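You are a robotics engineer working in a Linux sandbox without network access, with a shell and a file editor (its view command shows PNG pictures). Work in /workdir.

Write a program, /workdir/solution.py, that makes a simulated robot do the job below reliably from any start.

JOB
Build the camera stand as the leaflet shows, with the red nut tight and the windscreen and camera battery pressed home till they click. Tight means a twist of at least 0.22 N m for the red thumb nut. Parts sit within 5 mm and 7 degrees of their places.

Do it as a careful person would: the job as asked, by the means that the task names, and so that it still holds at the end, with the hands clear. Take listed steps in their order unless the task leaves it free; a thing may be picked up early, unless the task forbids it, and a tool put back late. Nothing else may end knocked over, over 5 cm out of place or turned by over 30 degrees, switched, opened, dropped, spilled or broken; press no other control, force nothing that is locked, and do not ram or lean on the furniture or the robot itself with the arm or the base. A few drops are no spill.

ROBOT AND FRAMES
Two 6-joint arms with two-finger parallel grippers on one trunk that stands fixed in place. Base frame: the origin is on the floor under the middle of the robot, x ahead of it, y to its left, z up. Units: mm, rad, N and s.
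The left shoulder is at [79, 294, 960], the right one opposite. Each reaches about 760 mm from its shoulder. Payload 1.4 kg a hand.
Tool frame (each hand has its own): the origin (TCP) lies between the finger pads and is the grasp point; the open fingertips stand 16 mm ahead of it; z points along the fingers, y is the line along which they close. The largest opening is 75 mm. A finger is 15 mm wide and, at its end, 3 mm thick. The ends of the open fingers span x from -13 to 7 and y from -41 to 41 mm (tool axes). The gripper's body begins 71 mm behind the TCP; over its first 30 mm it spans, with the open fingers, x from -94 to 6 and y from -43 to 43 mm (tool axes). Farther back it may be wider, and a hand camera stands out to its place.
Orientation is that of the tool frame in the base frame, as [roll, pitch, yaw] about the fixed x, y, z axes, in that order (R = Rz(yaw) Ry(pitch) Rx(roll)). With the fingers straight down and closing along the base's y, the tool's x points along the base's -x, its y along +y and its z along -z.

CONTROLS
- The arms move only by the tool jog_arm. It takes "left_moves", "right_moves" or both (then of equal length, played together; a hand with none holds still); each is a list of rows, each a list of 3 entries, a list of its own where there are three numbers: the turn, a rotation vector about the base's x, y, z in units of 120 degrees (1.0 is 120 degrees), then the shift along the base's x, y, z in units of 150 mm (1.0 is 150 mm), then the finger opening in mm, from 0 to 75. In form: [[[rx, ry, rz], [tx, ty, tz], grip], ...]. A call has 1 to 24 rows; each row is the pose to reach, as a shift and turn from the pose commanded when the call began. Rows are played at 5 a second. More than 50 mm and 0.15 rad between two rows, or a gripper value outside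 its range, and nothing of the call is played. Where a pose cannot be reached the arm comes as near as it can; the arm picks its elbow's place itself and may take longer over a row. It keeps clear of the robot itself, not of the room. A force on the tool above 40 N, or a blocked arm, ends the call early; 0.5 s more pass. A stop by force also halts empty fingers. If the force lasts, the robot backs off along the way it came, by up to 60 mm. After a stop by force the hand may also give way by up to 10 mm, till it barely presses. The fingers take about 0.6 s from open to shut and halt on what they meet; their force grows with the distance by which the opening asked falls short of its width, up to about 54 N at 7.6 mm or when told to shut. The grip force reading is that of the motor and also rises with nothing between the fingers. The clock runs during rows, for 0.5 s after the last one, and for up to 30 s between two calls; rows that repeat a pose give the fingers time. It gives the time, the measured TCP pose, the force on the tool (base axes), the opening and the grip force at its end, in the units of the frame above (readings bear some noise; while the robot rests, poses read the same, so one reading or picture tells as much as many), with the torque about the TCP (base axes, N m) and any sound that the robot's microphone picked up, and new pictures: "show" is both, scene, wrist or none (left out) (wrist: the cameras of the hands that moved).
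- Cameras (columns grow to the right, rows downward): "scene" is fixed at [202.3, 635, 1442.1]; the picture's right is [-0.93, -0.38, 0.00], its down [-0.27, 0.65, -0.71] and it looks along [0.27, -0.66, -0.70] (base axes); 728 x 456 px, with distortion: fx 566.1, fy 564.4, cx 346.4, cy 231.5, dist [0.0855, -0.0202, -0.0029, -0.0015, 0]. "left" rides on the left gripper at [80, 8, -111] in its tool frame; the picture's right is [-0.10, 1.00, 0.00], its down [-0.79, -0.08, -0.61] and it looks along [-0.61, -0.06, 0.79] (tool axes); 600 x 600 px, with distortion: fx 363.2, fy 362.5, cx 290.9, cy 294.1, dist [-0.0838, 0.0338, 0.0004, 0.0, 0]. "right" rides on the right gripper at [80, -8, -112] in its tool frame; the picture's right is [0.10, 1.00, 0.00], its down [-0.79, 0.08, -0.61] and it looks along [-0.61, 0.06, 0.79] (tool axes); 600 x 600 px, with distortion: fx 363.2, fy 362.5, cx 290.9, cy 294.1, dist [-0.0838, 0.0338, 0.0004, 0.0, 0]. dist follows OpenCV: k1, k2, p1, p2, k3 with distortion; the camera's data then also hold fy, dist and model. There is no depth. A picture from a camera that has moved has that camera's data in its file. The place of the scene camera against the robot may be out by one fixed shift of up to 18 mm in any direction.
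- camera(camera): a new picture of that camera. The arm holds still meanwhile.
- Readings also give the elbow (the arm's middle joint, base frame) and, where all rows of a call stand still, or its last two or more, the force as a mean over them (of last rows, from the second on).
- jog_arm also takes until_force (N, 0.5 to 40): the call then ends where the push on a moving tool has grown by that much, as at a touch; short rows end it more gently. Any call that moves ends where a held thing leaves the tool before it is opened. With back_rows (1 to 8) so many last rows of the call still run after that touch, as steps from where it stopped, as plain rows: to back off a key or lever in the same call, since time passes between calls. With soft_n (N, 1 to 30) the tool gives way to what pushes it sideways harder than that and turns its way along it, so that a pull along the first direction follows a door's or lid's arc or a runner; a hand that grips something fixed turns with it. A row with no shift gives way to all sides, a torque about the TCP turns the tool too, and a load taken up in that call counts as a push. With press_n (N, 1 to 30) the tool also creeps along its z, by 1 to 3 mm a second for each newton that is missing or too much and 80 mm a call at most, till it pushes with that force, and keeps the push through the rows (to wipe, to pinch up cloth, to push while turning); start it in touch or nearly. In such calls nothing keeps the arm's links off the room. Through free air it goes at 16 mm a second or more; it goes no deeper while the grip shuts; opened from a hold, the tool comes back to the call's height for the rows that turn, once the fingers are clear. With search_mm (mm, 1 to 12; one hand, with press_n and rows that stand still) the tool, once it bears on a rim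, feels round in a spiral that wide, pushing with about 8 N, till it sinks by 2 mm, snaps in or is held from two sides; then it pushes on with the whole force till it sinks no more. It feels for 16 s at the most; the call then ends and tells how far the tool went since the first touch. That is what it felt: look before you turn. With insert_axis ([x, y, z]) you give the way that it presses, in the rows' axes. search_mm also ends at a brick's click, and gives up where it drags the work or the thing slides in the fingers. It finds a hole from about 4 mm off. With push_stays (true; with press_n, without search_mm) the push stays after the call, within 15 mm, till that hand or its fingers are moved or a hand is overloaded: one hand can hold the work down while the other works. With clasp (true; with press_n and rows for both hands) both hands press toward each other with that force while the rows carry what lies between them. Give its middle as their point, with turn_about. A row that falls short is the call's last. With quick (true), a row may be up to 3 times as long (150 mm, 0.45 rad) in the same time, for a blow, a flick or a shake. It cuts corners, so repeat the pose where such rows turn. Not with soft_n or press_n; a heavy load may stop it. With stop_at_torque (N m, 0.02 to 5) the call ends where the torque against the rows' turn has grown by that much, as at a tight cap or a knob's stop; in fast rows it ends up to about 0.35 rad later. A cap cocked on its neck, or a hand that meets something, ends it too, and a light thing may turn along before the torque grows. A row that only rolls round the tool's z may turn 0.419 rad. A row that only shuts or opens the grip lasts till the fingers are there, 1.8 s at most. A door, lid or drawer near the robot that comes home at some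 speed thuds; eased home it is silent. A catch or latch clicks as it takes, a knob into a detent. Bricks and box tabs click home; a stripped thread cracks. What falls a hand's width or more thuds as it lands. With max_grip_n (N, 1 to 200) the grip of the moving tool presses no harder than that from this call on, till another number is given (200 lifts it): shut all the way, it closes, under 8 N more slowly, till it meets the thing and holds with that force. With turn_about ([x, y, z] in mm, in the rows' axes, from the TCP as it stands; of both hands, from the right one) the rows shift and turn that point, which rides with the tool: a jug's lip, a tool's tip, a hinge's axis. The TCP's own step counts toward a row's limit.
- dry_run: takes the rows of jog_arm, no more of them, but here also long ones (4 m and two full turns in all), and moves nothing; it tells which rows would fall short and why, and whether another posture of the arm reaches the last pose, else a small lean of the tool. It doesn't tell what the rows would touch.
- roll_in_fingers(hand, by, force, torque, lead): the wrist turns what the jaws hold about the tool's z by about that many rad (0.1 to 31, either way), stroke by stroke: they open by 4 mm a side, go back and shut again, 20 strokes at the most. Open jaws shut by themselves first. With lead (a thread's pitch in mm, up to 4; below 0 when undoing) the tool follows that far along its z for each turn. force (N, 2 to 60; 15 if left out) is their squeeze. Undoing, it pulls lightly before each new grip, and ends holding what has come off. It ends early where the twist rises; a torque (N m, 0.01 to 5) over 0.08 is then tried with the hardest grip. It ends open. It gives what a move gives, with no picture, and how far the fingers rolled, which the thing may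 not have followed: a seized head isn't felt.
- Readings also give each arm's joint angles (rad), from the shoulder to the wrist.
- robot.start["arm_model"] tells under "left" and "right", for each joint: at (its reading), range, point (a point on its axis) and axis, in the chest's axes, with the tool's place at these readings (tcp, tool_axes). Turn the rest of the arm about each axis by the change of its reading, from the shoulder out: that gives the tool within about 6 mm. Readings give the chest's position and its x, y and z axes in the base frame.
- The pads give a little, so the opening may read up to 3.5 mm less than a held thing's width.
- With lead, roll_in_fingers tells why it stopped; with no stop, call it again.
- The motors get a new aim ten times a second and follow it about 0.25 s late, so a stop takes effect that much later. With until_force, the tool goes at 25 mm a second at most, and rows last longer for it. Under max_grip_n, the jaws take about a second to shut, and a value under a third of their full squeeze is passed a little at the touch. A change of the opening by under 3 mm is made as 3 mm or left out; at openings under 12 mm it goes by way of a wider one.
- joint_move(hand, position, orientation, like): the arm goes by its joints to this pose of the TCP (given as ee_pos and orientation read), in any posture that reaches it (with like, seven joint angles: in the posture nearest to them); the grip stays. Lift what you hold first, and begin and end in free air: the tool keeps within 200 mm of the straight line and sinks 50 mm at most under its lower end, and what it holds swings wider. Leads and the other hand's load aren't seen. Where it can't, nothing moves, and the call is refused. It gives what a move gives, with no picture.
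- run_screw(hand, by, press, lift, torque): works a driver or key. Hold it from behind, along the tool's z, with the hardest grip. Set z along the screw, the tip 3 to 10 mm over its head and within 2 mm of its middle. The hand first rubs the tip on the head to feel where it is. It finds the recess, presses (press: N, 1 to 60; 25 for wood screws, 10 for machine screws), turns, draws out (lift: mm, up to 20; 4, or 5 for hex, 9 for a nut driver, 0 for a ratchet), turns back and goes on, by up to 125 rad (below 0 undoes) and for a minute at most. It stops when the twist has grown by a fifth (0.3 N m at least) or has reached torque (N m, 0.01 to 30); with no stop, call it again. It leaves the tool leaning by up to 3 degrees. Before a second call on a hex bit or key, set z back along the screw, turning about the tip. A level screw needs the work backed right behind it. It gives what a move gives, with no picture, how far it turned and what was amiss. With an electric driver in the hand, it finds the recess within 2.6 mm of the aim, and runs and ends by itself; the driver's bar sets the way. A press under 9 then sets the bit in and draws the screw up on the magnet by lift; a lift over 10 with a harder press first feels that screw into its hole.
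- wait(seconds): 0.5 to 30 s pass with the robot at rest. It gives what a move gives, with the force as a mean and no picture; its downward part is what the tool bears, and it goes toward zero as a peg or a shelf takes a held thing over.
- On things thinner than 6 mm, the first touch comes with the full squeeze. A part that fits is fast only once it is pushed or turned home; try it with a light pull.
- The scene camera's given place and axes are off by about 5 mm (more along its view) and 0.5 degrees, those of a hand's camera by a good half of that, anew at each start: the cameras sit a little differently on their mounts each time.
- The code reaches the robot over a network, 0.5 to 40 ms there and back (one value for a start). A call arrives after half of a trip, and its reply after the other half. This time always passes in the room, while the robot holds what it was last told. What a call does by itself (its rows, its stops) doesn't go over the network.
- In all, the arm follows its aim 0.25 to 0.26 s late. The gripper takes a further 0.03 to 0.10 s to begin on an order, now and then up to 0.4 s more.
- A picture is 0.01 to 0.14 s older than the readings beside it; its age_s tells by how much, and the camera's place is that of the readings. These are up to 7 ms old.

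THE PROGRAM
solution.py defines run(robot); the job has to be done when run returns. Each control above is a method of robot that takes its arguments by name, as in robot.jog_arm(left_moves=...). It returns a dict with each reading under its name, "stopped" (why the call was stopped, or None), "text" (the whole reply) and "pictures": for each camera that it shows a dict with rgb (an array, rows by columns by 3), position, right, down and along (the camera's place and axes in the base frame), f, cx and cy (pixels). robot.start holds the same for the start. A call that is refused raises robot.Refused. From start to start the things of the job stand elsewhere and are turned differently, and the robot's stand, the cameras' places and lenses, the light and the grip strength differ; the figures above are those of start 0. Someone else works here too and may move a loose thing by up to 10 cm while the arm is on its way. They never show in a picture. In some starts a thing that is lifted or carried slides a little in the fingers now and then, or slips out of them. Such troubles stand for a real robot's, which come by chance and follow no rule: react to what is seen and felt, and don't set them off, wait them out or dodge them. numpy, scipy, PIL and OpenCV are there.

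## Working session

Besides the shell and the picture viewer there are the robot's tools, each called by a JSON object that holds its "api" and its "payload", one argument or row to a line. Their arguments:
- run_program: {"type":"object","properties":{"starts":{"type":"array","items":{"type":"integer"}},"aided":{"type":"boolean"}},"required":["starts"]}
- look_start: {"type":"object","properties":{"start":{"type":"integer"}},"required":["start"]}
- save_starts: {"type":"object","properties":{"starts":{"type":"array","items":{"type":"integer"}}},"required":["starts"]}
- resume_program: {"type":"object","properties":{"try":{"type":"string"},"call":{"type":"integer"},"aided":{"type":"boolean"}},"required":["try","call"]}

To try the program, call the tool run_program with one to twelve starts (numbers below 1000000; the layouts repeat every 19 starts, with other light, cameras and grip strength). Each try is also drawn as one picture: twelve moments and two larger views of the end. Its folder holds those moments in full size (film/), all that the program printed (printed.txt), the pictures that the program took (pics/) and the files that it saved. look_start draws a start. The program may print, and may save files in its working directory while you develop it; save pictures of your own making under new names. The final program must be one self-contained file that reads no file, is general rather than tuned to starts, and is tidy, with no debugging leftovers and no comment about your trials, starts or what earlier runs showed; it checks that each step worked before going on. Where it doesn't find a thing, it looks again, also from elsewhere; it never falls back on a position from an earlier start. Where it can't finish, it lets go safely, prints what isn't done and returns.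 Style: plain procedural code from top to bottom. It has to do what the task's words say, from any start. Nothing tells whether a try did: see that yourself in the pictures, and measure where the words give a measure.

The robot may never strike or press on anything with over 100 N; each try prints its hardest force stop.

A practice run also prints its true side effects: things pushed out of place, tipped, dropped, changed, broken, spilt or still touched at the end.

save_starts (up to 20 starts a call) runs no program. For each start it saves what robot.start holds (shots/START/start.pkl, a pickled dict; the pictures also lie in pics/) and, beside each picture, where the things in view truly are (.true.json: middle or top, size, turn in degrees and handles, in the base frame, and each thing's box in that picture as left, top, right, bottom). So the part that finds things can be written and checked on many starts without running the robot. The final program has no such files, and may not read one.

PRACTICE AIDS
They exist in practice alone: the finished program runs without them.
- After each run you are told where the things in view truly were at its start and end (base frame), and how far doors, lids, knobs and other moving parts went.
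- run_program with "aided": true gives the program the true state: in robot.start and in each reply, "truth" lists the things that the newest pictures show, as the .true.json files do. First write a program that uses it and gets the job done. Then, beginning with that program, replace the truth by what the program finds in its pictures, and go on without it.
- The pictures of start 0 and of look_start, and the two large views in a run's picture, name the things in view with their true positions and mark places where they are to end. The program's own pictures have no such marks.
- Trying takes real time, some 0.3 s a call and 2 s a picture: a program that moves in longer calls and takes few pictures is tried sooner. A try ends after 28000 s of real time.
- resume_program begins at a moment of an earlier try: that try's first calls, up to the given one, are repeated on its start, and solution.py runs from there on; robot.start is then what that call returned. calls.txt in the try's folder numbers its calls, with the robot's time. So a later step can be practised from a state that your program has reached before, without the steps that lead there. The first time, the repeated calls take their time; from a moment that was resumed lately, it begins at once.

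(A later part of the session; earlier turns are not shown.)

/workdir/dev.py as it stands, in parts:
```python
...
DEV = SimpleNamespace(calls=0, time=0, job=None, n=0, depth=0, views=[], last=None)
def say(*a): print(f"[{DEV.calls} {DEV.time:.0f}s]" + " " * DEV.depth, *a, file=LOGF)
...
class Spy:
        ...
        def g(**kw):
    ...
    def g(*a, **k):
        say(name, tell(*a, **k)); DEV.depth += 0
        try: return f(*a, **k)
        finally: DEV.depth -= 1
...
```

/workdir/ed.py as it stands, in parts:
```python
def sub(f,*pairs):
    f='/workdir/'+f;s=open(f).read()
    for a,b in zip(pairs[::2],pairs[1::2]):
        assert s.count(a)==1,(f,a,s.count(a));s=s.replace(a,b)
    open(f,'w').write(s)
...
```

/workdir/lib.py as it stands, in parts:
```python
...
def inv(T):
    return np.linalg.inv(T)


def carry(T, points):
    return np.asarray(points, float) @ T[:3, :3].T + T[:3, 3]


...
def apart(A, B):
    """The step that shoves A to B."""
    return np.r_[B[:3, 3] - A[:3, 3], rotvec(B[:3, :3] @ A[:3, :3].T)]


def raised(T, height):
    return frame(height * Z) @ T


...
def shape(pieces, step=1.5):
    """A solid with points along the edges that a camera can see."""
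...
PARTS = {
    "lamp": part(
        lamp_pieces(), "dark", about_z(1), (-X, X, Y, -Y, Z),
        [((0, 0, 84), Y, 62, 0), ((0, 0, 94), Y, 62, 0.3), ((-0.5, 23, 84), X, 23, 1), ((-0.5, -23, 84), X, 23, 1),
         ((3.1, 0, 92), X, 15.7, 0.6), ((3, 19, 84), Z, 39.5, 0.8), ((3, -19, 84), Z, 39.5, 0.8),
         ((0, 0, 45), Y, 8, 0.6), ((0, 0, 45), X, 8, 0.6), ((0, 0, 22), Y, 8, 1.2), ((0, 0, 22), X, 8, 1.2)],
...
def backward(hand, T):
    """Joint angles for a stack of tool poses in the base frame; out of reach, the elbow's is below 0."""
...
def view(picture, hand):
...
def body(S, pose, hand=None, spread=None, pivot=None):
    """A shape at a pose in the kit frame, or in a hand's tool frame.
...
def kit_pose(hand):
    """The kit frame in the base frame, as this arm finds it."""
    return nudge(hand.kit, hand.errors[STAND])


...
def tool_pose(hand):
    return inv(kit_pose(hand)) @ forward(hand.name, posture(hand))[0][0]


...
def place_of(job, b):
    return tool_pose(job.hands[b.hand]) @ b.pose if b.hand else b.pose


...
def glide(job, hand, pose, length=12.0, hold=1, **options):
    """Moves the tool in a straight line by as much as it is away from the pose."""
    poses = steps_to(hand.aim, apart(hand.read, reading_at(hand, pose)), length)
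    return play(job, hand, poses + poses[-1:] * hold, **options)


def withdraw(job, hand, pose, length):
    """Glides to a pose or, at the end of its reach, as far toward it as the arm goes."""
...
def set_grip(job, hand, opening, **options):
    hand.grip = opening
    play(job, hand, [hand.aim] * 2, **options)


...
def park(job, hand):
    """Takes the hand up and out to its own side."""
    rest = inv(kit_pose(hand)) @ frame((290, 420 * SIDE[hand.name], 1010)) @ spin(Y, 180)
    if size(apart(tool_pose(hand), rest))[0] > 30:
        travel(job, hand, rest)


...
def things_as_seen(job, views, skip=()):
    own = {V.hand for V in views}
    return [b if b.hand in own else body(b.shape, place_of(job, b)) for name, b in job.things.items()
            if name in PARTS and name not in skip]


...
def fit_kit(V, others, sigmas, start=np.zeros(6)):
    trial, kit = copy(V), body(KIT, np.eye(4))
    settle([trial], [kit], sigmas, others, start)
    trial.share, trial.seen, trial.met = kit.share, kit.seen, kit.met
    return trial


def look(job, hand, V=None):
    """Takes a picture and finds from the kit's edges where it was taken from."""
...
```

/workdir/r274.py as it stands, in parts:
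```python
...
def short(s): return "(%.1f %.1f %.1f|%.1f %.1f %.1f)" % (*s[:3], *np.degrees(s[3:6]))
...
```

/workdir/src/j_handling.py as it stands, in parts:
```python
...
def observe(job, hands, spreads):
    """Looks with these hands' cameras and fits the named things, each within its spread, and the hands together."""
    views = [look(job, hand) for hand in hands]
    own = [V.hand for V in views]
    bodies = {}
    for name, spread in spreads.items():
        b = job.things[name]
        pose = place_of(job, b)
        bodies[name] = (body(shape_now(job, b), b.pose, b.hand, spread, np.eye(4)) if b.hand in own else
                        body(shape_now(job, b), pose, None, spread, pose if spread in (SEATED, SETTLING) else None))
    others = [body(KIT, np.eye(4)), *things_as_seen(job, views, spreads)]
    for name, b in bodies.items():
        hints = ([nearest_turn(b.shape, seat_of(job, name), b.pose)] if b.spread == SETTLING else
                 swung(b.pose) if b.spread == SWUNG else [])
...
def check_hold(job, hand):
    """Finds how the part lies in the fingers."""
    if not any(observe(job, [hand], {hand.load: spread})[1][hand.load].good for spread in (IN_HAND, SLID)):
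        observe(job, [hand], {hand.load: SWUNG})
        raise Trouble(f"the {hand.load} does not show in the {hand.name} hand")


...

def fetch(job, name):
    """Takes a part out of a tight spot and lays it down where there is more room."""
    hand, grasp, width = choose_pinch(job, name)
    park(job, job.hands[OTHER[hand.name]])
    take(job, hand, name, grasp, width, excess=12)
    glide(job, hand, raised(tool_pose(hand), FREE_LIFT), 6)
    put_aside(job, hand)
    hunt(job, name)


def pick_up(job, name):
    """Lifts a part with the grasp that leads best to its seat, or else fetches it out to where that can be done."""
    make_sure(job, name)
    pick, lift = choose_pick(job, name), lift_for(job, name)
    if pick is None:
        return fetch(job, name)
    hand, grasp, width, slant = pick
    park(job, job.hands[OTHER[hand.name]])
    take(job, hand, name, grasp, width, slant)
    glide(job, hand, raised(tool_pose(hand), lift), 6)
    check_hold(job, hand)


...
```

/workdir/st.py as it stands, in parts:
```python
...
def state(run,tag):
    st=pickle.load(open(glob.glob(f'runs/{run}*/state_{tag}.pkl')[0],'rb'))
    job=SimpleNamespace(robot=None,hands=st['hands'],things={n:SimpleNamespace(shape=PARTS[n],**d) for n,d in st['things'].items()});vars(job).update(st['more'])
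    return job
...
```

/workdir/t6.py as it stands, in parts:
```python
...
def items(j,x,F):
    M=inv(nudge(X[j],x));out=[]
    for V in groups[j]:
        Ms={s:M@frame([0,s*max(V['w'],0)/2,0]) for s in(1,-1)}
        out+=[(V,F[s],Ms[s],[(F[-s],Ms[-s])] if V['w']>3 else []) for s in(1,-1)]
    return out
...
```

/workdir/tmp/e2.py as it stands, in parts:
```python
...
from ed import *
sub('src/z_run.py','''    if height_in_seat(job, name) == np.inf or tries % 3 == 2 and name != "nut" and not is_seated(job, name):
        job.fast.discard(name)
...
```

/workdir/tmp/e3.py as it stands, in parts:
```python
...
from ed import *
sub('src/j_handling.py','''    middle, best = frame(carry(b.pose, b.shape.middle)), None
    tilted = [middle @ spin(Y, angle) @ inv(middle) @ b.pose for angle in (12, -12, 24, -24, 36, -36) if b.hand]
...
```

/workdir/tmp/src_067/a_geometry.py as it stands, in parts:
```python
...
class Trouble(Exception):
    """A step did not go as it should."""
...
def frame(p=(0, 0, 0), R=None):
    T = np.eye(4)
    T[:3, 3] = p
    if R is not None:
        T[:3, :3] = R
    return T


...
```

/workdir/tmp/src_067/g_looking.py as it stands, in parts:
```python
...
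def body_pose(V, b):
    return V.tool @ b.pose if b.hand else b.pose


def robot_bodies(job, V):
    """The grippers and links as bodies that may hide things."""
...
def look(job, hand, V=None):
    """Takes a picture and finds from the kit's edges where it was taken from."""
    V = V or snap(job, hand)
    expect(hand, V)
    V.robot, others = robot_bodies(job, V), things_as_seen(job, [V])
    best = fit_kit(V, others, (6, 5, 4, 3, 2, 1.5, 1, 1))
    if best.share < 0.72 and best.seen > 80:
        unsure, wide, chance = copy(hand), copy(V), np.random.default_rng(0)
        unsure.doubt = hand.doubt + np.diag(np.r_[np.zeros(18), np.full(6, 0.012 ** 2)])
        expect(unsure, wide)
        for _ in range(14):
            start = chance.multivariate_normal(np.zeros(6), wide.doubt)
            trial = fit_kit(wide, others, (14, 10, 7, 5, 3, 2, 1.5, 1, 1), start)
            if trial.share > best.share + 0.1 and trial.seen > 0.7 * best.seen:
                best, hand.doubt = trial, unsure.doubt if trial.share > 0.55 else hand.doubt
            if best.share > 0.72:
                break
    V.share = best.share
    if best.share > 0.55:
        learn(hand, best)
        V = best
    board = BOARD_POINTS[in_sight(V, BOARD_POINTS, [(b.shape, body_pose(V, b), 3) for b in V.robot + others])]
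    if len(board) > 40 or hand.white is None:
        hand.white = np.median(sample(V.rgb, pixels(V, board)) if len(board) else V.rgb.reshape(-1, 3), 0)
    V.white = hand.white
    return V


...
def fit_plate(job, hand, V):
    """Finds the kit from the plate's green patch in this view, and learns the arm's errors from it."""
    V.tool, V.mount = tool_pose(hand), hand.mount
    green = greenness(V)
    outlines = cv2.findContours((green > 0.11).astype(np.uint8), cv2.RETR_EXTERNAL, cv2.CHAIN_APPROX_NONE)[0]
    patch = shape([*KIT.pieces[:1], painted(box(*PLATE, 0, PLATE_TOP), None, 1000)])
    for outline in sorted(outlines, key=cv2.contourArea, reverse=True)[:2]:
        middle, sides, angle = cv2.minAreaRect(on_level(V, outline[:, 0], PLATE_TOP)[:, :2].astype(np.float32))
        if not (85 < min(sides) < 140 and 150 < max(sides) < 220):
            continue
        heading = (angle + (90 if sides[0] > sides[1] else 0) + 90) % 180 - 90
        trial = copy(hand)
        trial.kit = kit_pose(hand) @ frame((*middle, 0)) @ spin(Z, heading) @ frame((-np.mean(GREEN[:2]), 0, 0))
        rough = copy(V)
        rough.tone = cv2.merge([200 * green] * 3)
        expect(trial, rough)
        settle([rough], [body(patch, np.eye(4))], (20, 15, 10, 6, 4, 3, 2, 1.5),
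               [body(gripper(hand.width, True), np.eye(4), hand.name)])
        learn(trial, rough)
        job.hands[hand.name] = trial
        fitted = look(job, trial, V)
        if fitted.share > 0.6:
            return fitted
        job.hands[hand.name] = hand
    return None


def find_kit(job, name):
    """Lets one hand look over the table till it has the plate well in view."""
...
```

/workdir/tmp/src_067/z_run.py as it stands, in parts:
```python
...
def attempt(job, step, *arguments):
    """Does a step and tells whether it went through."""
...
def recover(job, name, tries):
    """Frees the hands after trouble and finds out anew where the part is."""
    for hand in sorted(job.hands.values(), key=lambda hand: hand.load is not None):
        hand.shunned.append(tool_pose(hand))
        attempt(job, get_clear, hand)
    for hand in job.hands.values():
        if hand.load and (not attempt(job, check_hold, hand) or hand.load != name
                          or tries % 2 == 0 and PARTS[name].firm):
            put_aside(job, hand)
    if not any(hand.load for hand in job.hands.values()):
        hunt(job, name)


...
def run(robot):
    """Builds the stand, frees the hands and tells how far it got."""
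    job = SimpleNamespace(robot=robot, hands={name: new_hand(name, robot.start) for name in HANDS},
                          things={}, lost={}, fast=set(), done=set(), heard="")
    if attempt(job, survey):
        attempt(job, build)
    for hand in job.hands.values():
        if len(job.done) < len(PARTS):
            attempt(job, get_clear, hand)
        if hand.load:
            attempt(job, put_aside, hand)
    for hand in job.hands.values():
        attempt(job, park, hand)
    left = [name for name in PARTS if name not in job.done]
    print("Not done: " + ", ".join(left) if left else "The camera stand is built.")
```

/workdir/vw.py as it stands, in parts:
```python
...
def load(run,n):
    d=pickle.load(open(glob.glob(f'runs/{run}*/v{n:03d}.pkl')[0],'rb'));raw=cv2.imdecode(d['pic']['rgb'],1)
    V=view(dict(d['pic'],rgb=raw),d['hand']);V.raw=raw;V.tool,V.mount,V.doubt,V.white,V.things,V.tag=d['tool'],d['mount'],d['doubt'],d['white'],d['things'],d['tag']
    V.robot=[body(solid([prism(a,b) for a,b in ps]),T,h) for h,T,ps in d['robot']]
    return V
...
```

View /workdir/tmp/m.png

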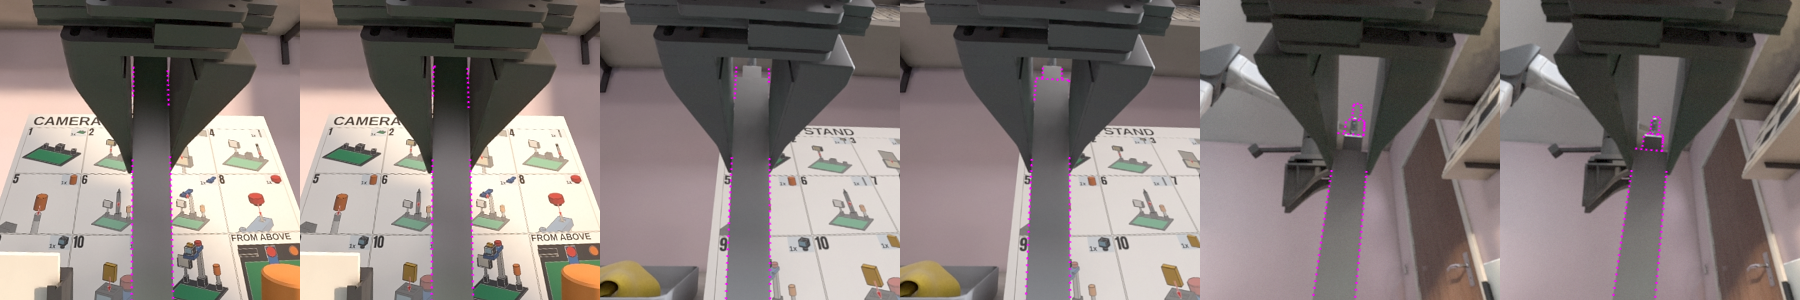

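```bash
cd /workdir && python - <<'E'
from ed import sub
sub('src/j_handling.py','''def fetch(job, name):''','''def lift_out(job, hand, height):
    """Raises the held part by this much, and then by what is missing if it has slid down in the fingers."""
    b = job.things[hand.load]

    def foot():
        return carry(place_of(job, b), b.shape.corners)[:, 2].min()

    goal = foot() + height
    glide(job, hand, raised(tool_pose(hand), height), 6)
    check_hold(job, hand)
    if foot() < goal - 12:
        withdraw(job, hand, raised(tool_pose(hand), goal - foot()), 6)
        check_hold(job, hand)


def fetch(job, name):''','''    glide(job, hand, raised(tool_pose(hand), lift), 6)
    check_hold(job, hand)
''','''    lift_out(job, hand, lift)
''')
E
python mk.py; cat > k29.py <<'E'
from vw import *
import json,st,lib
if sys.argv[1]=='real':
    job=st.state('073_start329','end');job.things['post'].hand=None
    post=job.things.pop('post')
    nominal={}
    for side,ns in (('right',(201,206,212,236,247)),('left',(200,205,211,235,246,251,255,285,287,290,295))):
        hand0=job.hands[side];d=pickle.load(open(sorted(f for f in glob.glob('runs/073_start329/v*.pkl') if pickle.load(open(f,'rb'))['hand']==side)[-1],'rb'))
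        W=view(dict(d['pic'],rgb=np.zeros((600,600,3),np.uint8)),side);nom=inv(hand0.read)@W.given
        for n in ns:
            f=f'runs/068_start329/pics/{n}_{side}';j=json.load(open(f+'.json'));raw=cv2.imread(f+'.png')[:,:,::-1].copy()
            V=view(dict(j,rgb=raw),side);hand=copy(hand0);job.hands[side]=hand;hand.read=V.given@inv(nom);hand.q=backward(side,hand.read)[0];hand.width=75 if side=='right' or n>250 else 20
            T=tool_pose(hand);V2=look(job,hand,V);k=fit_kit(V2,things_as_seen(job,[V2]),(1,))
            print(n,side,'share %.2f seen %d'%(V2.share,k.seen),apart(T,tool_pose(hand))[:3]);job.hands[side]=hand0
else:
  for run in sys.argv[1:]:
    for f in sorted(glob.glob(f'runs/{run}/v*.pkl')):
        V=load(run,int(f[-7:-4]));V.doubt=np.eye(6)*1e-10
        k=fit_kit(V,[body(PARTS[n],t[2]) for n,t in V.things.items()],(1,))
        print('%.2f'%k.share,k.seen,run,f[-8:-4],V.tag)
E
python k29.py real; R=$(ls runs | grep -E "^0(56|66)_");  (timeout 400 python k29.py $(echo "$R" | awk 'NR%2') > tmp/a.txt 2>&1 & timeout 400 python k29.py $(echo "$R" | awk 'NR%2==0') > tmp/b.txt 2>&1; wait); cat tmp/a.txt tmp/b.txt | awk '$2>100' | sort -g > tmp/c.txt; wc -l < tmp/c.txt; head -16 tmp/c.txt
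```

```text
201 right share 0.36 seen 848 [0. 0. 0.]
206 right share 0.39 seen 846 [0. 0. 0.]
212 right share 0.34 seen 845 [0. 0. 0.]
236 right share 0.33 seen 844 [0. 0. 0.]
247 right share 0.36 seen 843 [0. 0. 0.]
200 left share 1.00 seen 10 [-0.7   0.34 -1.26]
205 left share 0.18 seen 291 [0. 0. 0.]
211 left share 0.15 seen 379 [0. 0. 0.]
235 left share 0.19 seen 298 [0. 0. 0.]
246 left share 0.18 seen 342 [0. 0. 0.]
251 left share 0.21 seen 260 [0. 0. 0.]
255 left share 0.17 seen 238 [0. 0. 0.]
285 left share 0.24 seen 1208 [0. 0. 0.]
287 left share 0.25 seen 765 [0. 0. 0.]
290 left share 0.29 seen 524 [0. 0. 0.]
295 left share 0.00 seen 25 [0. 0. 0.]
2379
0.44 174 066_start293 v050 ['microphone', 'windscreen']
0.56 314 056_start218 v122 ['battery']
0.61 108 056_start222 v011 ['lamp']
0.61 765 056_start220 v043 ['microphone']
0.62 986 056_start218 v070 ['post']
0.64 411 066_start274 v060 ['microphone', 'windscreen']
0.65 1002 056_start218 v066 ['post']
0.65 1016 056_start218 v068 ['post']
0.65 253 066_start275 v046 ['windscreen']
0.65 368 056_start220 v052 ['microphone', 'windscreen']
0.65 485 066_start312 v052 ['microphone', 'windscreen']
0.66 1075 056_start218 v064 ['post']
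0.66 205 056_start222 v054 ['post']
0.67 239 066_start280 v108 ['battery']
0.67 326 056_start224 v112 ['arm', 'camera']
0.67 346 066_start284 v009 ['lamp']
```

```bash
cd /workdir && grep -n "def nudge" -A6 src/a_geometry.py; python - <<'E'
from ed import sub
sub('src/g_looking.py','''    V.share = best.share
    if best.share > 0.55:''','''    V.share = best.share
    job.adrift = job.adrift or best.seen > 200 and best.share < 0.45
    if best.share > 0.55:''',
'''trial.kit = kit_pose(hand) @ frame((*middle, 0))''','''trial.kit = hand.kit @ frame((*middle, 0))''',
'''        if V:
            return V
    raise Trouble("the stand plate is not to be found")
''','''        if V:
            job.adrift = False
            return V
    raise Trouble("the stand plate is not to be found")


def follow_kit(job):
    """Lifts both hands off a kit that has been pushed, and finds its new place with an empty one."""
    for hand in job.hands.values():
        withdraw(job, hand, raised(tool_pose(hand), max(0, 250 - tool_pose(hand)[2, 3])), 15)
        hand.doubt = hand.doubt + np.diag(np.r_[np.zeros(12), 5, 5, 0, 0, 0, 0.015, np.zeros(6)] ** 2)
    finder, other = sorted(job.hands.values(), key=lambda hand: hand.load is not None)
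    park(job, other)
    before = kit_pose(finder)
    find_kit(job, finder.name)
    other.kit = other.kit @ inv(before) @ kit_pose(job.hands[finder.name])
''')
sub('src/j_handling.py','''    views = [look(job, hand) for hand in hands]
''','''    views = [look(job, hand) for hand in hands]
    if job.adrift:
        raise Trouble("the stand plate does not show in its place")
''')
sub('src/z_run.py','''        attempt(job, get_clear, hand)
    for hand in job.hands.values():
        if hand.load and (not''','''        attempt(job, get_clear, hand)
    if job.adrift:
        follow_kit(job)
    for hand in job.hands.values():
        if hand.load and (not''','heard="")','heard="", adrift=False)')
E
cat > shove.py <<'E'

_lift_out = lift_out; DEV.did = set()
def lift_out(job, hand, height):
    global glide
    name = hand.load; kind = int(abs(job.robot.start["left_ee_pos"][0]) * 10) % 3
    if name in ("post", "microphone") and name not in DEV.did:
        DEV.did.add(name); g = glide
        def once(job, hand, pose, length):
            global glide
            glide = g
            if name == "post" and kind:
                step = frame((-19, -35, 0) if kind == 1 else (10, 30, 0)); say("HOOK drag", step[:3, 3]); print("drag", step[:3, 3])
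                g(job, hand, step @ tool_pose(hand), 3); pose = step @ pose
            if kind != 2:
                by = 33 if name == "post" else 18; say("HOOK slide", by); print("slide", name, by)
                set_grip(job, hand, hand.held_width + 5); g(job, hand, raised(tool_pose(hand), by), 6); set_grip(job, hand, 0)
            g(job, hand, pose, length)
        glide = once
    _lift_out(job, hand, height)
    say("lifted", name, "grip", inv(job.things[name].pose)[:3, 3], "foot %.1f" % carry(place_of(job, job.things[name]), PARTS[name].corners)[:, 2].min())
_follow_kit = follow_kit
def follow_kit(job):
    b = [kit_pose(h) for h in job.hands.values()]; _follow_kit(job); say("follow_kit", *[short(apart(T, kit_pose(h))) for T, h in zip(b, job.hands.values())])
E
python mk.py stop=arm add=shove.py; python lint.py
```

```text
60:def nudge(T, step):
61-    """T after a shift and a turn along its own axes."""
62-    return T @ frame(step[:3], turn(step[3:6]))
63-
64-
65-def gap(A, B):
66-    """The step that nudges A to B."""
unused global run
attrs never read set()
no docstring []
```

{"api": "run_program", "payload": {
  "starts": [329,333,334,335,336,337]
}}

```text
start 329: the program ran to its end; ended at 486 s after 240 calls; force stops 0; side effects: none; picture: runs/074_start329/film.png
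truly, at the start (base frame, mm): silver post middle [553.0, 275.0, 839.0], turned -90.0 degrees; blue camera arm middle [409.0, 429.0, 754.0], turned -172.0 degrees; black camera middle [291.0, 38.0, 774.0], turned -162.0 degrees; small lamp middle [594.0, 152.0, 757.0], turned -13.0 degrees; white diffuser middle [478.0, -155.0, 770.0], turned -90.0 degrees; silver microphone middle [568.0, -170.0, 789.0], turned -90.0 degrees; red thumb nut middle [300.0, 191.0, 756.0], turned -31.0 degrees; yellow camera battery middle [369.0, -220.0, 749.0], turned 46.0 degrees; orange windscreen middle [299.0, 104.0, 759.0], turned 86.0 degrees; stand plate middle [448.0, 100.0, 767.0], turned -90.0 degrees; grey kit board middle [458.0, 100.0, 755.0], turned -90.0 degrees
truly, at the end (base frame, mm): silver post middle [509.0, 100.0, 847.0], turned -90.0 degrees; blue camera arm middle [463.0, 100.0, 921.0], turned -90.0 degrees; black camera middle [291.0, 38.0, 774.0], turned -161.0 degrees; small lamp middle [510.0, 176.0, 805.0], turned -89.0 degrees; white diffuser middle [503.0, 176.0, 845.0], turned -90.0 degrees; silver microphone middle [510.0, 24.0, 797.0], turned -89.0 degrees; red thumb nut middle [300.0, 191.0, 756.0], turned -31.0 degrees; yellow camera battery middle [369.0, -221.0, 749.0], turned 46.0 degrees; orange windscreen middle [510.0, 24.0, 836.0], turned 46.0 degrees; stand plate middle [448.0, 100.0, 767.0], turned -90.0 degrees; grey kit board middle [458.0, 100.0, 755.0], turned -90.0 degrees; stand leaflet middle [738.0, 100.0, 873.0], turned -90.0 degrees
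slide microphone 18
slide post 33

start 333: the program ran to its end; ended at 672 s after 323 calls; force stops 0; side effects: none; picture: runs/074_start333/film.png
truly, at the start (base frame, mm): silver post middle [603.0, 175.0, 839.0], turned -90.0 degrees; blue camera arm middle [545.0, 308.0, 755.0], turned 39.0 degrees; black camera middle [355.0, 22.0, 774.0], turned -31.0 degrees; small lamp middle [629.0, -94.0, 757.0], turned -28.0 degrees; white diffuser middle [528.0, -255.0, 770.0], turned -90.0 degrees; silver microphone middle [618.0, -270.0, 789.0], turned -90.0 degrees; red thumb nut middle [455.0, 154.0, 756.0], turned -32.0 degrees; yellow camera battery middle [557.0, -272.0, 751.0], turned -179.0 degrees; orange windscreen middle [343.0, -166.0, 759.0], turned 153.0 degrees; stand plate middle [498.0, 0.0, 767.0], turned -90.0 degrees; grey kit board middle [508.0, 0.0, 755.0], turned -90.0 degrees
truly, at the end (base frame, mm): silver post middle [548.0, 9.0, 847.0], turned -178.0 degrees; blue camera arm middle [502.0, 8.0, 921.0], turned -88.0 degrees; black camera middle [344.0, 24.0, 774.0], turned -29.0 degrees; small lamp middle [546.0, 85.0, 805.0], turned -88.0 degrees; white diffuser middle [539.0, 85.0, 845.0], turned -88.0 degrees; silver microphone middle [552.0, -67.0, 797.0], turned -88.0 degrees; red thumb nut middle [439.0, 160.0, 756.0], turned -30.0 degrees; yellow camera battery middle [556.0, -263.0, 751.0], turned -177.0 degrees; orange windscreen middle [552.0, -67.0, 836.0], turned 168.0 degrees; stand plate middle [487.0, 7.0, 767.0], turned -88.0 degrees; grey kit board middle [497.0, 8.0, 755.0], turned -88.0 degrees; stand leaflet middle [788.0, 0.0, 873.0], turned -90.0 degrees
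[23] the lamp slipped out of the right hand
[39] the lamp slipped out of the right hand
drag [10. 30.  0.]
[212] the post does not show in the left hand
[225] the stand plate does not show in its place

start 334: the program ran to its end; ended at 552 s after 269 calls; force stops 0; side effects: none; picture: runs/074_start334/film.png
truly, at the start (base frame, mm): silver post middle [553.0, 225.0, 839.0], turned -90.0 degrees; blue camera arm middle [559.0, 321.0, 755.0], turned 32.0 degrees; black camera middle [358.0, -115.0, 776.0], turned -90.0 degrees; small lamp middle [596.0, -117.0, 757.0], turned 179.0 degrees; white diffuser middle [478.0, -205.0, 770.0], turned -90.0 degrees; silver microphone middle [568.0, -220.0, 789.0], turned -90.0 degrees; red thumb nut middle [497.0, 200.0, 756.0], turned 76.0 degrees; yellow camera battery middle [429.0, -294.0, 746.0], turned -158.0 degrees; orange windscreen middle [276.0, 48.0, 757.0], turned -135.0 degrees; stand plate middle [448.0, 50.0, 767.0], turned -90.0 degrees; grey kit board middle [458.0, 50.0, 755.0], turned -90.0 degrees
truly, at the end (base frame, mm): silver post middle [499.0, 47.0, 847.0], turned -89.0 degrees; blue camera arm middle [452.0, 46.0, 921.0], turned -89.0 degrees; black camera middle [352.0, -121.0, 776.0], turned -88.0 degrees; small lamp middle [497.0, 123.0, 805.0], turned -89.0 degrees; white diffuser middle [490.0, 122.0, 845.0], turned -89.0 degrees; silver microphone middle [502.0, -29.0, 797.0], turned -44.0 degrees; red thumb nut middle [483.0, 197.0, 756.0], turned 77.0 degrees; yellow camera battery middle [429.0, -294.0, 746.0], turned -158.0 degrees; orange windscreen middle [502.0, -29.0, 836.0], turned 132.0 degrees; stand plate middle [438.0, 45.0, 767.0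], turned -89.0 degrees; grey kit board middle [448.0, 46.0, 755.0], turned -89.0 degrees; stand leaflet middle [748.0, 15.0, 873.0], turned -90.0 degrees
slide microphone 18
drag [-19. -35.   0.]
slide post 33
[215] the arm is not where it was

start 335: the program ran to its end; ended at 587 s after 267 calls; force stops 0; side effects: none; picture: runs/074_start335/film.png
truly, at the start (base frame, mm): silver post middle [503.0, 225.0, 839.0], turned -90.0 degrees; blue camera arm middle [398.0, 335.0, 755.0], turned 9.0 degrees; black camera middle [246.0, -10.0, 774.0], turned -141.0 degrees; small lamp middle [508.0, -55.0, 776.0], turned -30.0 degrees; white diffuser middle [428.0, -205.0, 770.0], turned -90.0 degrees; silver microphone middle [518.0, -220.0, 789.0], turned -90.0 degrees; red thumb nut middle [279.0, 202.0, 756.0], turned 75.0 degrees; yellow camera battery middle [263.0, -133.0, 751.0], turned -70.0 degrees; orange windscreen middle [226.0, -71.0, 757.0], turned -137.0 degrees; stand plate middle [398.0, 50.0, 767.0], turned -90.0 degrees; grey kit board middle [408.0, 50.0, 755.0], turned -90.0 degrees; stand leaflet middle [698.0, 11.0, 873.0], turned -88.0 degrees
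truly, at the end (base frame, mm): silver post middle [459.0, 50.0, 847.0], turned -90.0 degrees; blue camera arm middle [412.0, 50.0, 921.0], turned -90.0 degrees; black camera middle [246.0, -10.0, 774.0], turned -141.0 degrees; small lamp middle [459.0, 126.0, 805.0], turned -92.0 degrees; white diffuser middle [452.0, 126.0, 845.0], turned -92.0 degrees; silver microphone middle [460.0, -26.0, 797.0], turned -90.0 degrees; red thumb nut middle [279.0, 202.0, 756.0], turned 75.0 degrees; yellow camera battery middle [263.0, -133.0, 751.0], turned -70.0 degrees; orange windscreen middle [460.0, -26.0, 836.0], turned 151.0 degrees; stand plate middle [398.0, 50.0, 767.0], turned -90.0 degrees; grey kit board middle [408.0, 50.0, 755.0], turned -90.0 degrees; stand leaflet middle [698.0, 11.0, 873.0], turned -88.0 degrees
slide microphone 18
slide post 33

start 336: the program ran to its end; ended at 526 s after 241 calls; force stops 2, the hardest at 41 N; side effects: rig knob on the floor; picture: runs/074_start336/film.png
truly, at the start (base frame, mm): silver post middle [603.0, 125.0, 839.0], turned -90.0 degrees; blue camera arm middle [464.0, 147.0, 755.0], turned -103.0 degrees; black camera middle [354.0, -7.0, 774.0], turned -121.0 degrees; small lamp middle [567.0, -206.0, 756.0], turned -175.0 degrees; white diffuser middle [528.0, -305.0, 770.0], turned -90.0 degrees; silver microphone middle [618.0, -320.0, 789.0], turned -90.0 degrees; red thumb nut middle [330.0, -142.0, 754.0], turned 84.0 degrees; yellow camera battery middle [448.0, -375.0, 748.0], turned 73.0 degrees; orange windscreen middle [468.0, -191.0, 759.0], turned -13.0 degrees; stand plate middle [498.0, -50.0, 767.0], turned -90.0 degrees; grey kit board middle [508.0, -50.0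, 755.0], turned -90.0 degrees
truly, at the end (base frame, mm): silver post middle [536.0, 194.0, 850.0], turned -80.0 degrees; blue camera arm middle [383.0, 176.0, 755.0], turned -94.0 degrees; black camera middle [298.0, 6.0, 774.0], turned -112.0 degrees; small lamp middle [496.0, 71.0, 805.0], turned -81.0 degrees; white diffuser middle [490.0, 71.0, 845.0], turned -81.0 degrees; silver microphone middle [521.0, -78.0, 797.0], turned -80.0 degrees; yellow camera battery middle [448.0, -373.0, 746.0], turned 71.0 degrees; orange windscreen middle [521.0, -78.0, 836.0], turned -170.0 degrees
drag [10. 30.  0.]
[180] the left arm was stopped: stopped in row 3 (left hand): the force on the tool passed its limit at 40 N (
[186] the stand plate does not show in its place
[191] the left arm does not get through
[194] the left arm does not get through
[196] the left arm does not get through
[199] the left arm does not get through
[201] the left arm does not get through
[204] the left arm does not get through
[207] the left arm does not get through
[238] the post is not to be found
[238] giving up on the post
Not done: post, arm, nut, camera, battery

start 337: the program ran to its end; ended at 557 s after 268 calls; force stops 0; side effects: none; picture: runs/074_start337/film.png
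truly, at the start (base frame, mm): silver post middle [603.0, 275.0, 839.0], turned -90.0 degrees; blue camera arm middle [523.0, 285.0, 755.0], turned -179.0 degrees; black camera middle [364.0, 96.0, 774.0], turned -60.0 degrees; small lamp middle [564.0, -78.0, 757.0], turned -155.0 degrees; white diffuser middle [528.0, -155.0, 770.0], turned -90.0 degrees; silver microphone middle [618.0, -170.0, 789.0], turned -90.0 degrees; red thumb nut middle [345.0, 242.0, 756.0], turned 16.0 degrees; yellow camera battery middle [419.0, -192.0, 751.0], turned 81.0 degrees; orange windscreen middle [368.0, 170.0, 759.0], turned 129.0 degrees; stand plate middle [498.0, 100.0, 767.0], turned -90.0 degrees; grey kit board middle [508.0, 100.0, 755.0], turned -90.0 degrees
truly, at the end (base frame, mm): silver post middle [546.0, 109.0, 847.0], turned -178.0 degrees; blue camera arm middle [500.0, 107.0, 921.0], turned -88.0 degrees; black camera middle [352.0, 98.0, 774.0], turned -58.0 degrees; small lamp middle [544.0, 185.0, 805.0], turned -88.0 degrees; white diffuser middle [537.0, 185.0, 845.0], turned -87.0 degrees; silver microphone middle [550.0, 34.0, 797.0], turned -85.0 degrees; red thumb nut middle [327.0, 243.0, 756.0], turned 18.0 degrees; yellow camera battery middle [418.0, -188.0, 751.0], turned 83.0 degrees; orange windscreen middle [550.0, 34.0, 836.0], turned 45.0 degrees; stand plate middle [485.0, 107.0, 767.0], turned -88.0 degrees; grey kit board middle [495.0, 107.0, 755.0], turned -88.0 degrees; stand leaflet middle [798.0, -30.0, 873.0], turned -88.0 degrees
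drag [10. 30.  0.]
[205] the stand plate does not show in its place
```

```bash
cd /workdir; grep -A32 "STATE post " runs/074_start336/log.txt | cut -c1-330; for s in 329 333 334 335 337; do echo $s; grep -E "HOOK|lifted (post|mic)|follow_kit|TROUBLE|DONE (post|mic)" runs/074_start$s/log.txt | cut -c1-170; done
```

```text
[167 346s] STATE post 167
[167 346s] make_sure post [346] [1.0, -1.0] calls 0 changed False
[168 351s] take post left w20.0 slant[0. 0. 0.]0 p[102.5 174.9  96.5] tilt60 az0 grasp [-2.3  0.  96.3] [ 0.9  0.  -0.5]
[170 356s] o058 l kit0.74 (0.2 -1.5 -0.6|-0.1 0.0 -0.2) post 0.94/240 (0.2 0.1 -0.2|0.0 -0.1 0.6)
[174 362s] HOOK drag [10. 30.  0.]
[177 367s] o059 l kit0.23 (0.0 0.0 0.0|0.0 0.0 0.0) post 0.77/165 (1.4 -0.1 1.2|0.4 -1.4 0.2)
[179 370s] o060 l kit0.27 (0.0 0.0 0.0|0.0 0.0 0.0) post 0.74/183 (1.3 -0.0 1.8|-0.2 -1.1 -0.3)
[179 370s] lifted post grip [ -1.1   0.2 109.1] foot 7.8
[179 370s] put_in post p[ 61.2   0.2 116.1] tilt46 az0
[180 373s]    > jog_arm left {} F [6.1, -1.7, -8.7] T [-0.02, -0.44, 0.39] w 19.6 59.2 | ['stops so far: 1, the hardest at 40 N', 'stopped in row 3 (left hand): the force on the tool passed its limit at 40 N (the readings are from after the stop); the commanded pose is now the measured one']
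[180 373s] TROUBLE mount:2601 mount:2445 bring_home:2362 put_in:2230 travel:978 play:2523 play:850 Trouble('the left arm was stopped: stopped in row 3 (left hand): the force on the tool passed its limit at 40 N (the readings are from after the stop); the commanded pose is now the measured one')
[180 373s] STATE post1 180
[181 373s]    > jog_arm right {} F [-3.5, 1.1, -2.4] T [0.01, -0.08, 0.03] w 0.0 40.4 | ['stops so far: 1, the hardest at 40 N']
[182 375s]    > jog_arm right {'max_grip_n': 200} F [-1.6, 0.2, -0.7] T [-0.02, -0.02, -0.01] w 10.0 0.0 | ['stops so far: 1, the hardest at 40 N']
[183 376s]    > jog_arm right {} F [-4.4, 1.9, -4.3] T [-0.07, -0.22, -0.01] w 10.0 0.1 | ['stops so far: 1, the hardest at 40 N']
[184 377s]    > jog_arm left {} F [5.4, -2.6, -7.0] T [-0.04, -0.32, 0.38] w 19.6 59.2 | ['stops so far: 1, the hardest at 40 N']
[185 380s]    > jog_arm left {} F [2.9, -3.1, -28.7] T [-0.06, -1.34, 0.99] w 19.8 58.4 | ['heard: thud', 'stops so far: 1, the hardest at 40 N']
[186 380s] TROUBLE check_hold:1943 <genexpr>:1943 observe:2548 observe:1869 Trouble('the stand plate does not show in its place')
[186 380s] put_aside post
[187 382s]    > jog_arm right {} F [1.4, 0.0, 1.7] T [0.04, 0.02, -0.01] w 10.0 0.0 | ['stops so far: 1, the hardest at 40 N']
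[188 387s]    > jog_arm left {} F [-3.0, -11.7, 26.3] T [1.34, 0.88, 0.71] w 17.8 59.0 | ['stops so far: 1, the hardest at 40 N']
[189 390s]    > jog_arm left {'until_force': 15} F [-3.3, -4.4, 9.6] T [0.82, 0.07, 0.52] w 17.1 59.3 | ['stops so far: 2, the hardest at 41 N', 'stopped in row 9 (left hand): the force on the tool passed its limit at 41 N (the readings are from after the stop); the commanded pose is now the measured one']
[189 390s] let_go F [-3.3 -4.4  9.6] slack (0.0 0.0 0.0|0.0 0.0 0.0)
[190 391s]    > jog_arm left {'max_grip_n': 200} F [-5.2, -1.9, 2.5] T [-0.07, 0.04, 0.11] w 29.2 0.5 | ['stops so far: 2, the hardest at 41 N']
[191 392s]    > jog_arm left {} F [8.4, 1.7, -0.9] T [-0.03, -0.01, 0.04] w 29.2 0.1 | ['left hand out of reach, approached as far as the arm can: row 5 (row 5: joint 4 at its end (1 is at the shoulder); short by 8.0 mm and 0.0 rad)', 'stops so far: 2, the hardest at 41 N']
[191 392s] TROUBLE mount:2601 mount:2439 recover:2430 put_aside:1989 let_go:1938 back_off:1932 withdraw:889 play:2523 play:852 Trouble('the left arm does not get through')
[191 392s] STATE post2 191
[192 393s]    > jog_arm left {} F [7.5, 2.2, -1.9] T [-0.01, -0.06, 0.02] w 29.2 0.1 | ['stops so far: 2, the hardest at 41 N']
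[193 395s]    > jog_arm left {'max_grip_n': 200} F [2.8, 1.0, 0.4] T [0.01, 0.01, -0.03] w 38.2 0.1 | ['stops so far: 2, the hardest at 41 N']
[194 396s]    > jog_arm left {} F [8.2, 3.1, -0.5] T [0.02, 0.0, -0.01] w 38.2 0.1 | ['left hand out of reach, approached as far as the arm can: row 2 (row 2: joint 4 at its end (1 is at the shoulder); short by 9.0 mm and 0.0 rad)', 'stops so far: 2, the hardest at 41 N']
[194 396s] TROUBLE get_clear:2417 back_off:1932 withdraw:889 play:2523 play:852 Trouble('the left arm does not get through')
[195 396s]    > jog_arm right {} F [5.6, -1.8, 3.3] T [0.04, 0.01, -0.02] w 10.0 0.1 | ['stops so far: 2, the hardest at 41 N']
[196 397s]    > jog_arm left {} F [4.9, 0.7, -2.0] T [-0.02, -0.09, -0.05] w 38.2 0.0 | ['left hand out of reach, approached as far as the arm can: row 2 (row 2: joint 4 at its end (1 is at the shoulder); short by 14.0 mm and 0.0 rad)', 'stops so far: 2, the hardest at 41 N']
329
[100 238s] HOOK slide 18
[107 245s] lifted microphone grip [-1.   0.2 74.4] foot 40.1
[136 287s] DONE microphone offset 2.1 mm 1.0 deg
[185 398s] HOOK slide 33
[192 406s] lifted post grip [  2.2  -0.2 128. ] foot 39.0
[209 432s] DONE post offset 0.6 mm 1.2 deg
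333
[23 88s] TROUBLE mount:2601 mount:2445 bring_home:2357 pick_up:2027 lift_out:2649 lift_out:2001 glide:880 play:2523 play:846 Trouble('the lamp slipped out of the right ha
[39 121s] TROUBLE mount:2601 mount:2445 bring_home:2363 regrasp:2085 hand_over:2048 travel:978 play:2523 play:846 Trouble('the lamp slipped out of the right hand')
[134 314s] lifted microphone grip [-5.2  0.1 58.4] foot 37.3
[152 339s] DONE microphone offset 2.3 mm 0.6 deg
[203 444s] HOOK drag [10. 30.  0.]
[208 453s] lifted post grip [  1.9  -0.1 111.3] foot 68.9
[212 461s] TROUBLE mount:2601 mount:2445 bring_home:2362 put_in:2233 line_up:2139 misfit:2560 misfit:2126 Trouble('the post does not show in the left hand')
[225 485s] TROUBLE mount:2601 mount:2445 bring_home:2362 put_in:2233 line_up:2139 misfit:2560 misfit:2124 observe:2548 observe:1869 Trouble('the stand plate does not show
[233 503s] follow_kit (-10.8 6.9 -0.1|-0.0 0.0 2.0) (-10.6 7.6 -0.0|-0.0 0.0 2.0)
[253 547s] lifted post grip [-12.9   0.1 125.9] foot 25.8
[283 594s] DONE post offset 0.2 mm 0.3 deg
334
[101 228s] HOOK slide 18
[108 235s] lifted microphone grip [ 0.9  0.3 73.8] foot 40.6
[131 268s] DONE microphone offset 2.0 mm 0.4 deg
[181 380s] HOOK drag [-19. -35.   0.]
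[182 384s] HOOK slide 33
[189 393s] lifted post grip [ 16.3   0.1 121. ] foot 67.6
[211 424s] DONE post offset 1.1 mm 0.6 deg
[215 443s] TROUBLE mount:2601 mount:2445 bring_home:2357 pick_up:2026 take:1907 Trouble('the arm is not where it was')
335
[111 258s] HOOK slide 18
[118 266s] lifted microphone grip [ 1.4  0.4 76. ] foot 42.9
[136 292s] DONE microphone offset 2.2 mm 0.7 deg
[205 482s] HOOK slide 33
[212 489s] lifted post grip [  2.4  -0.  128.8] foot 37.3
[240 537s] DONE post offset 0.5 mm 0.2 deg
337
[97 228s] lifted microphone grip [-2.8  0.2 60.4] foot 36.9
[122 266s] DONE microphone offset 2.1 mm 0.7 deg
[173 378s] HOOK drag [10. 30.  0.]
[178 386s] lifted post grip [  3.5  -0.2 104.4] foot 70.1
[205 438s] TROUBLE mount:2601 mount:2445 bring_home:2362 put_in:2233 line_up:2139 misfit:2560 misfit:2124 observe:2548 observe:1869 Trouble('the stand plate does not show
[213 455s] follow_kit (-12.8 5.0 -0.4|-0.0 0.0 2.2) (-11.8 6.3 -0.1|-0.0 -0.0 2.2)
[240 503s] DONE post offset 0.7 mm 0.3 deg
```

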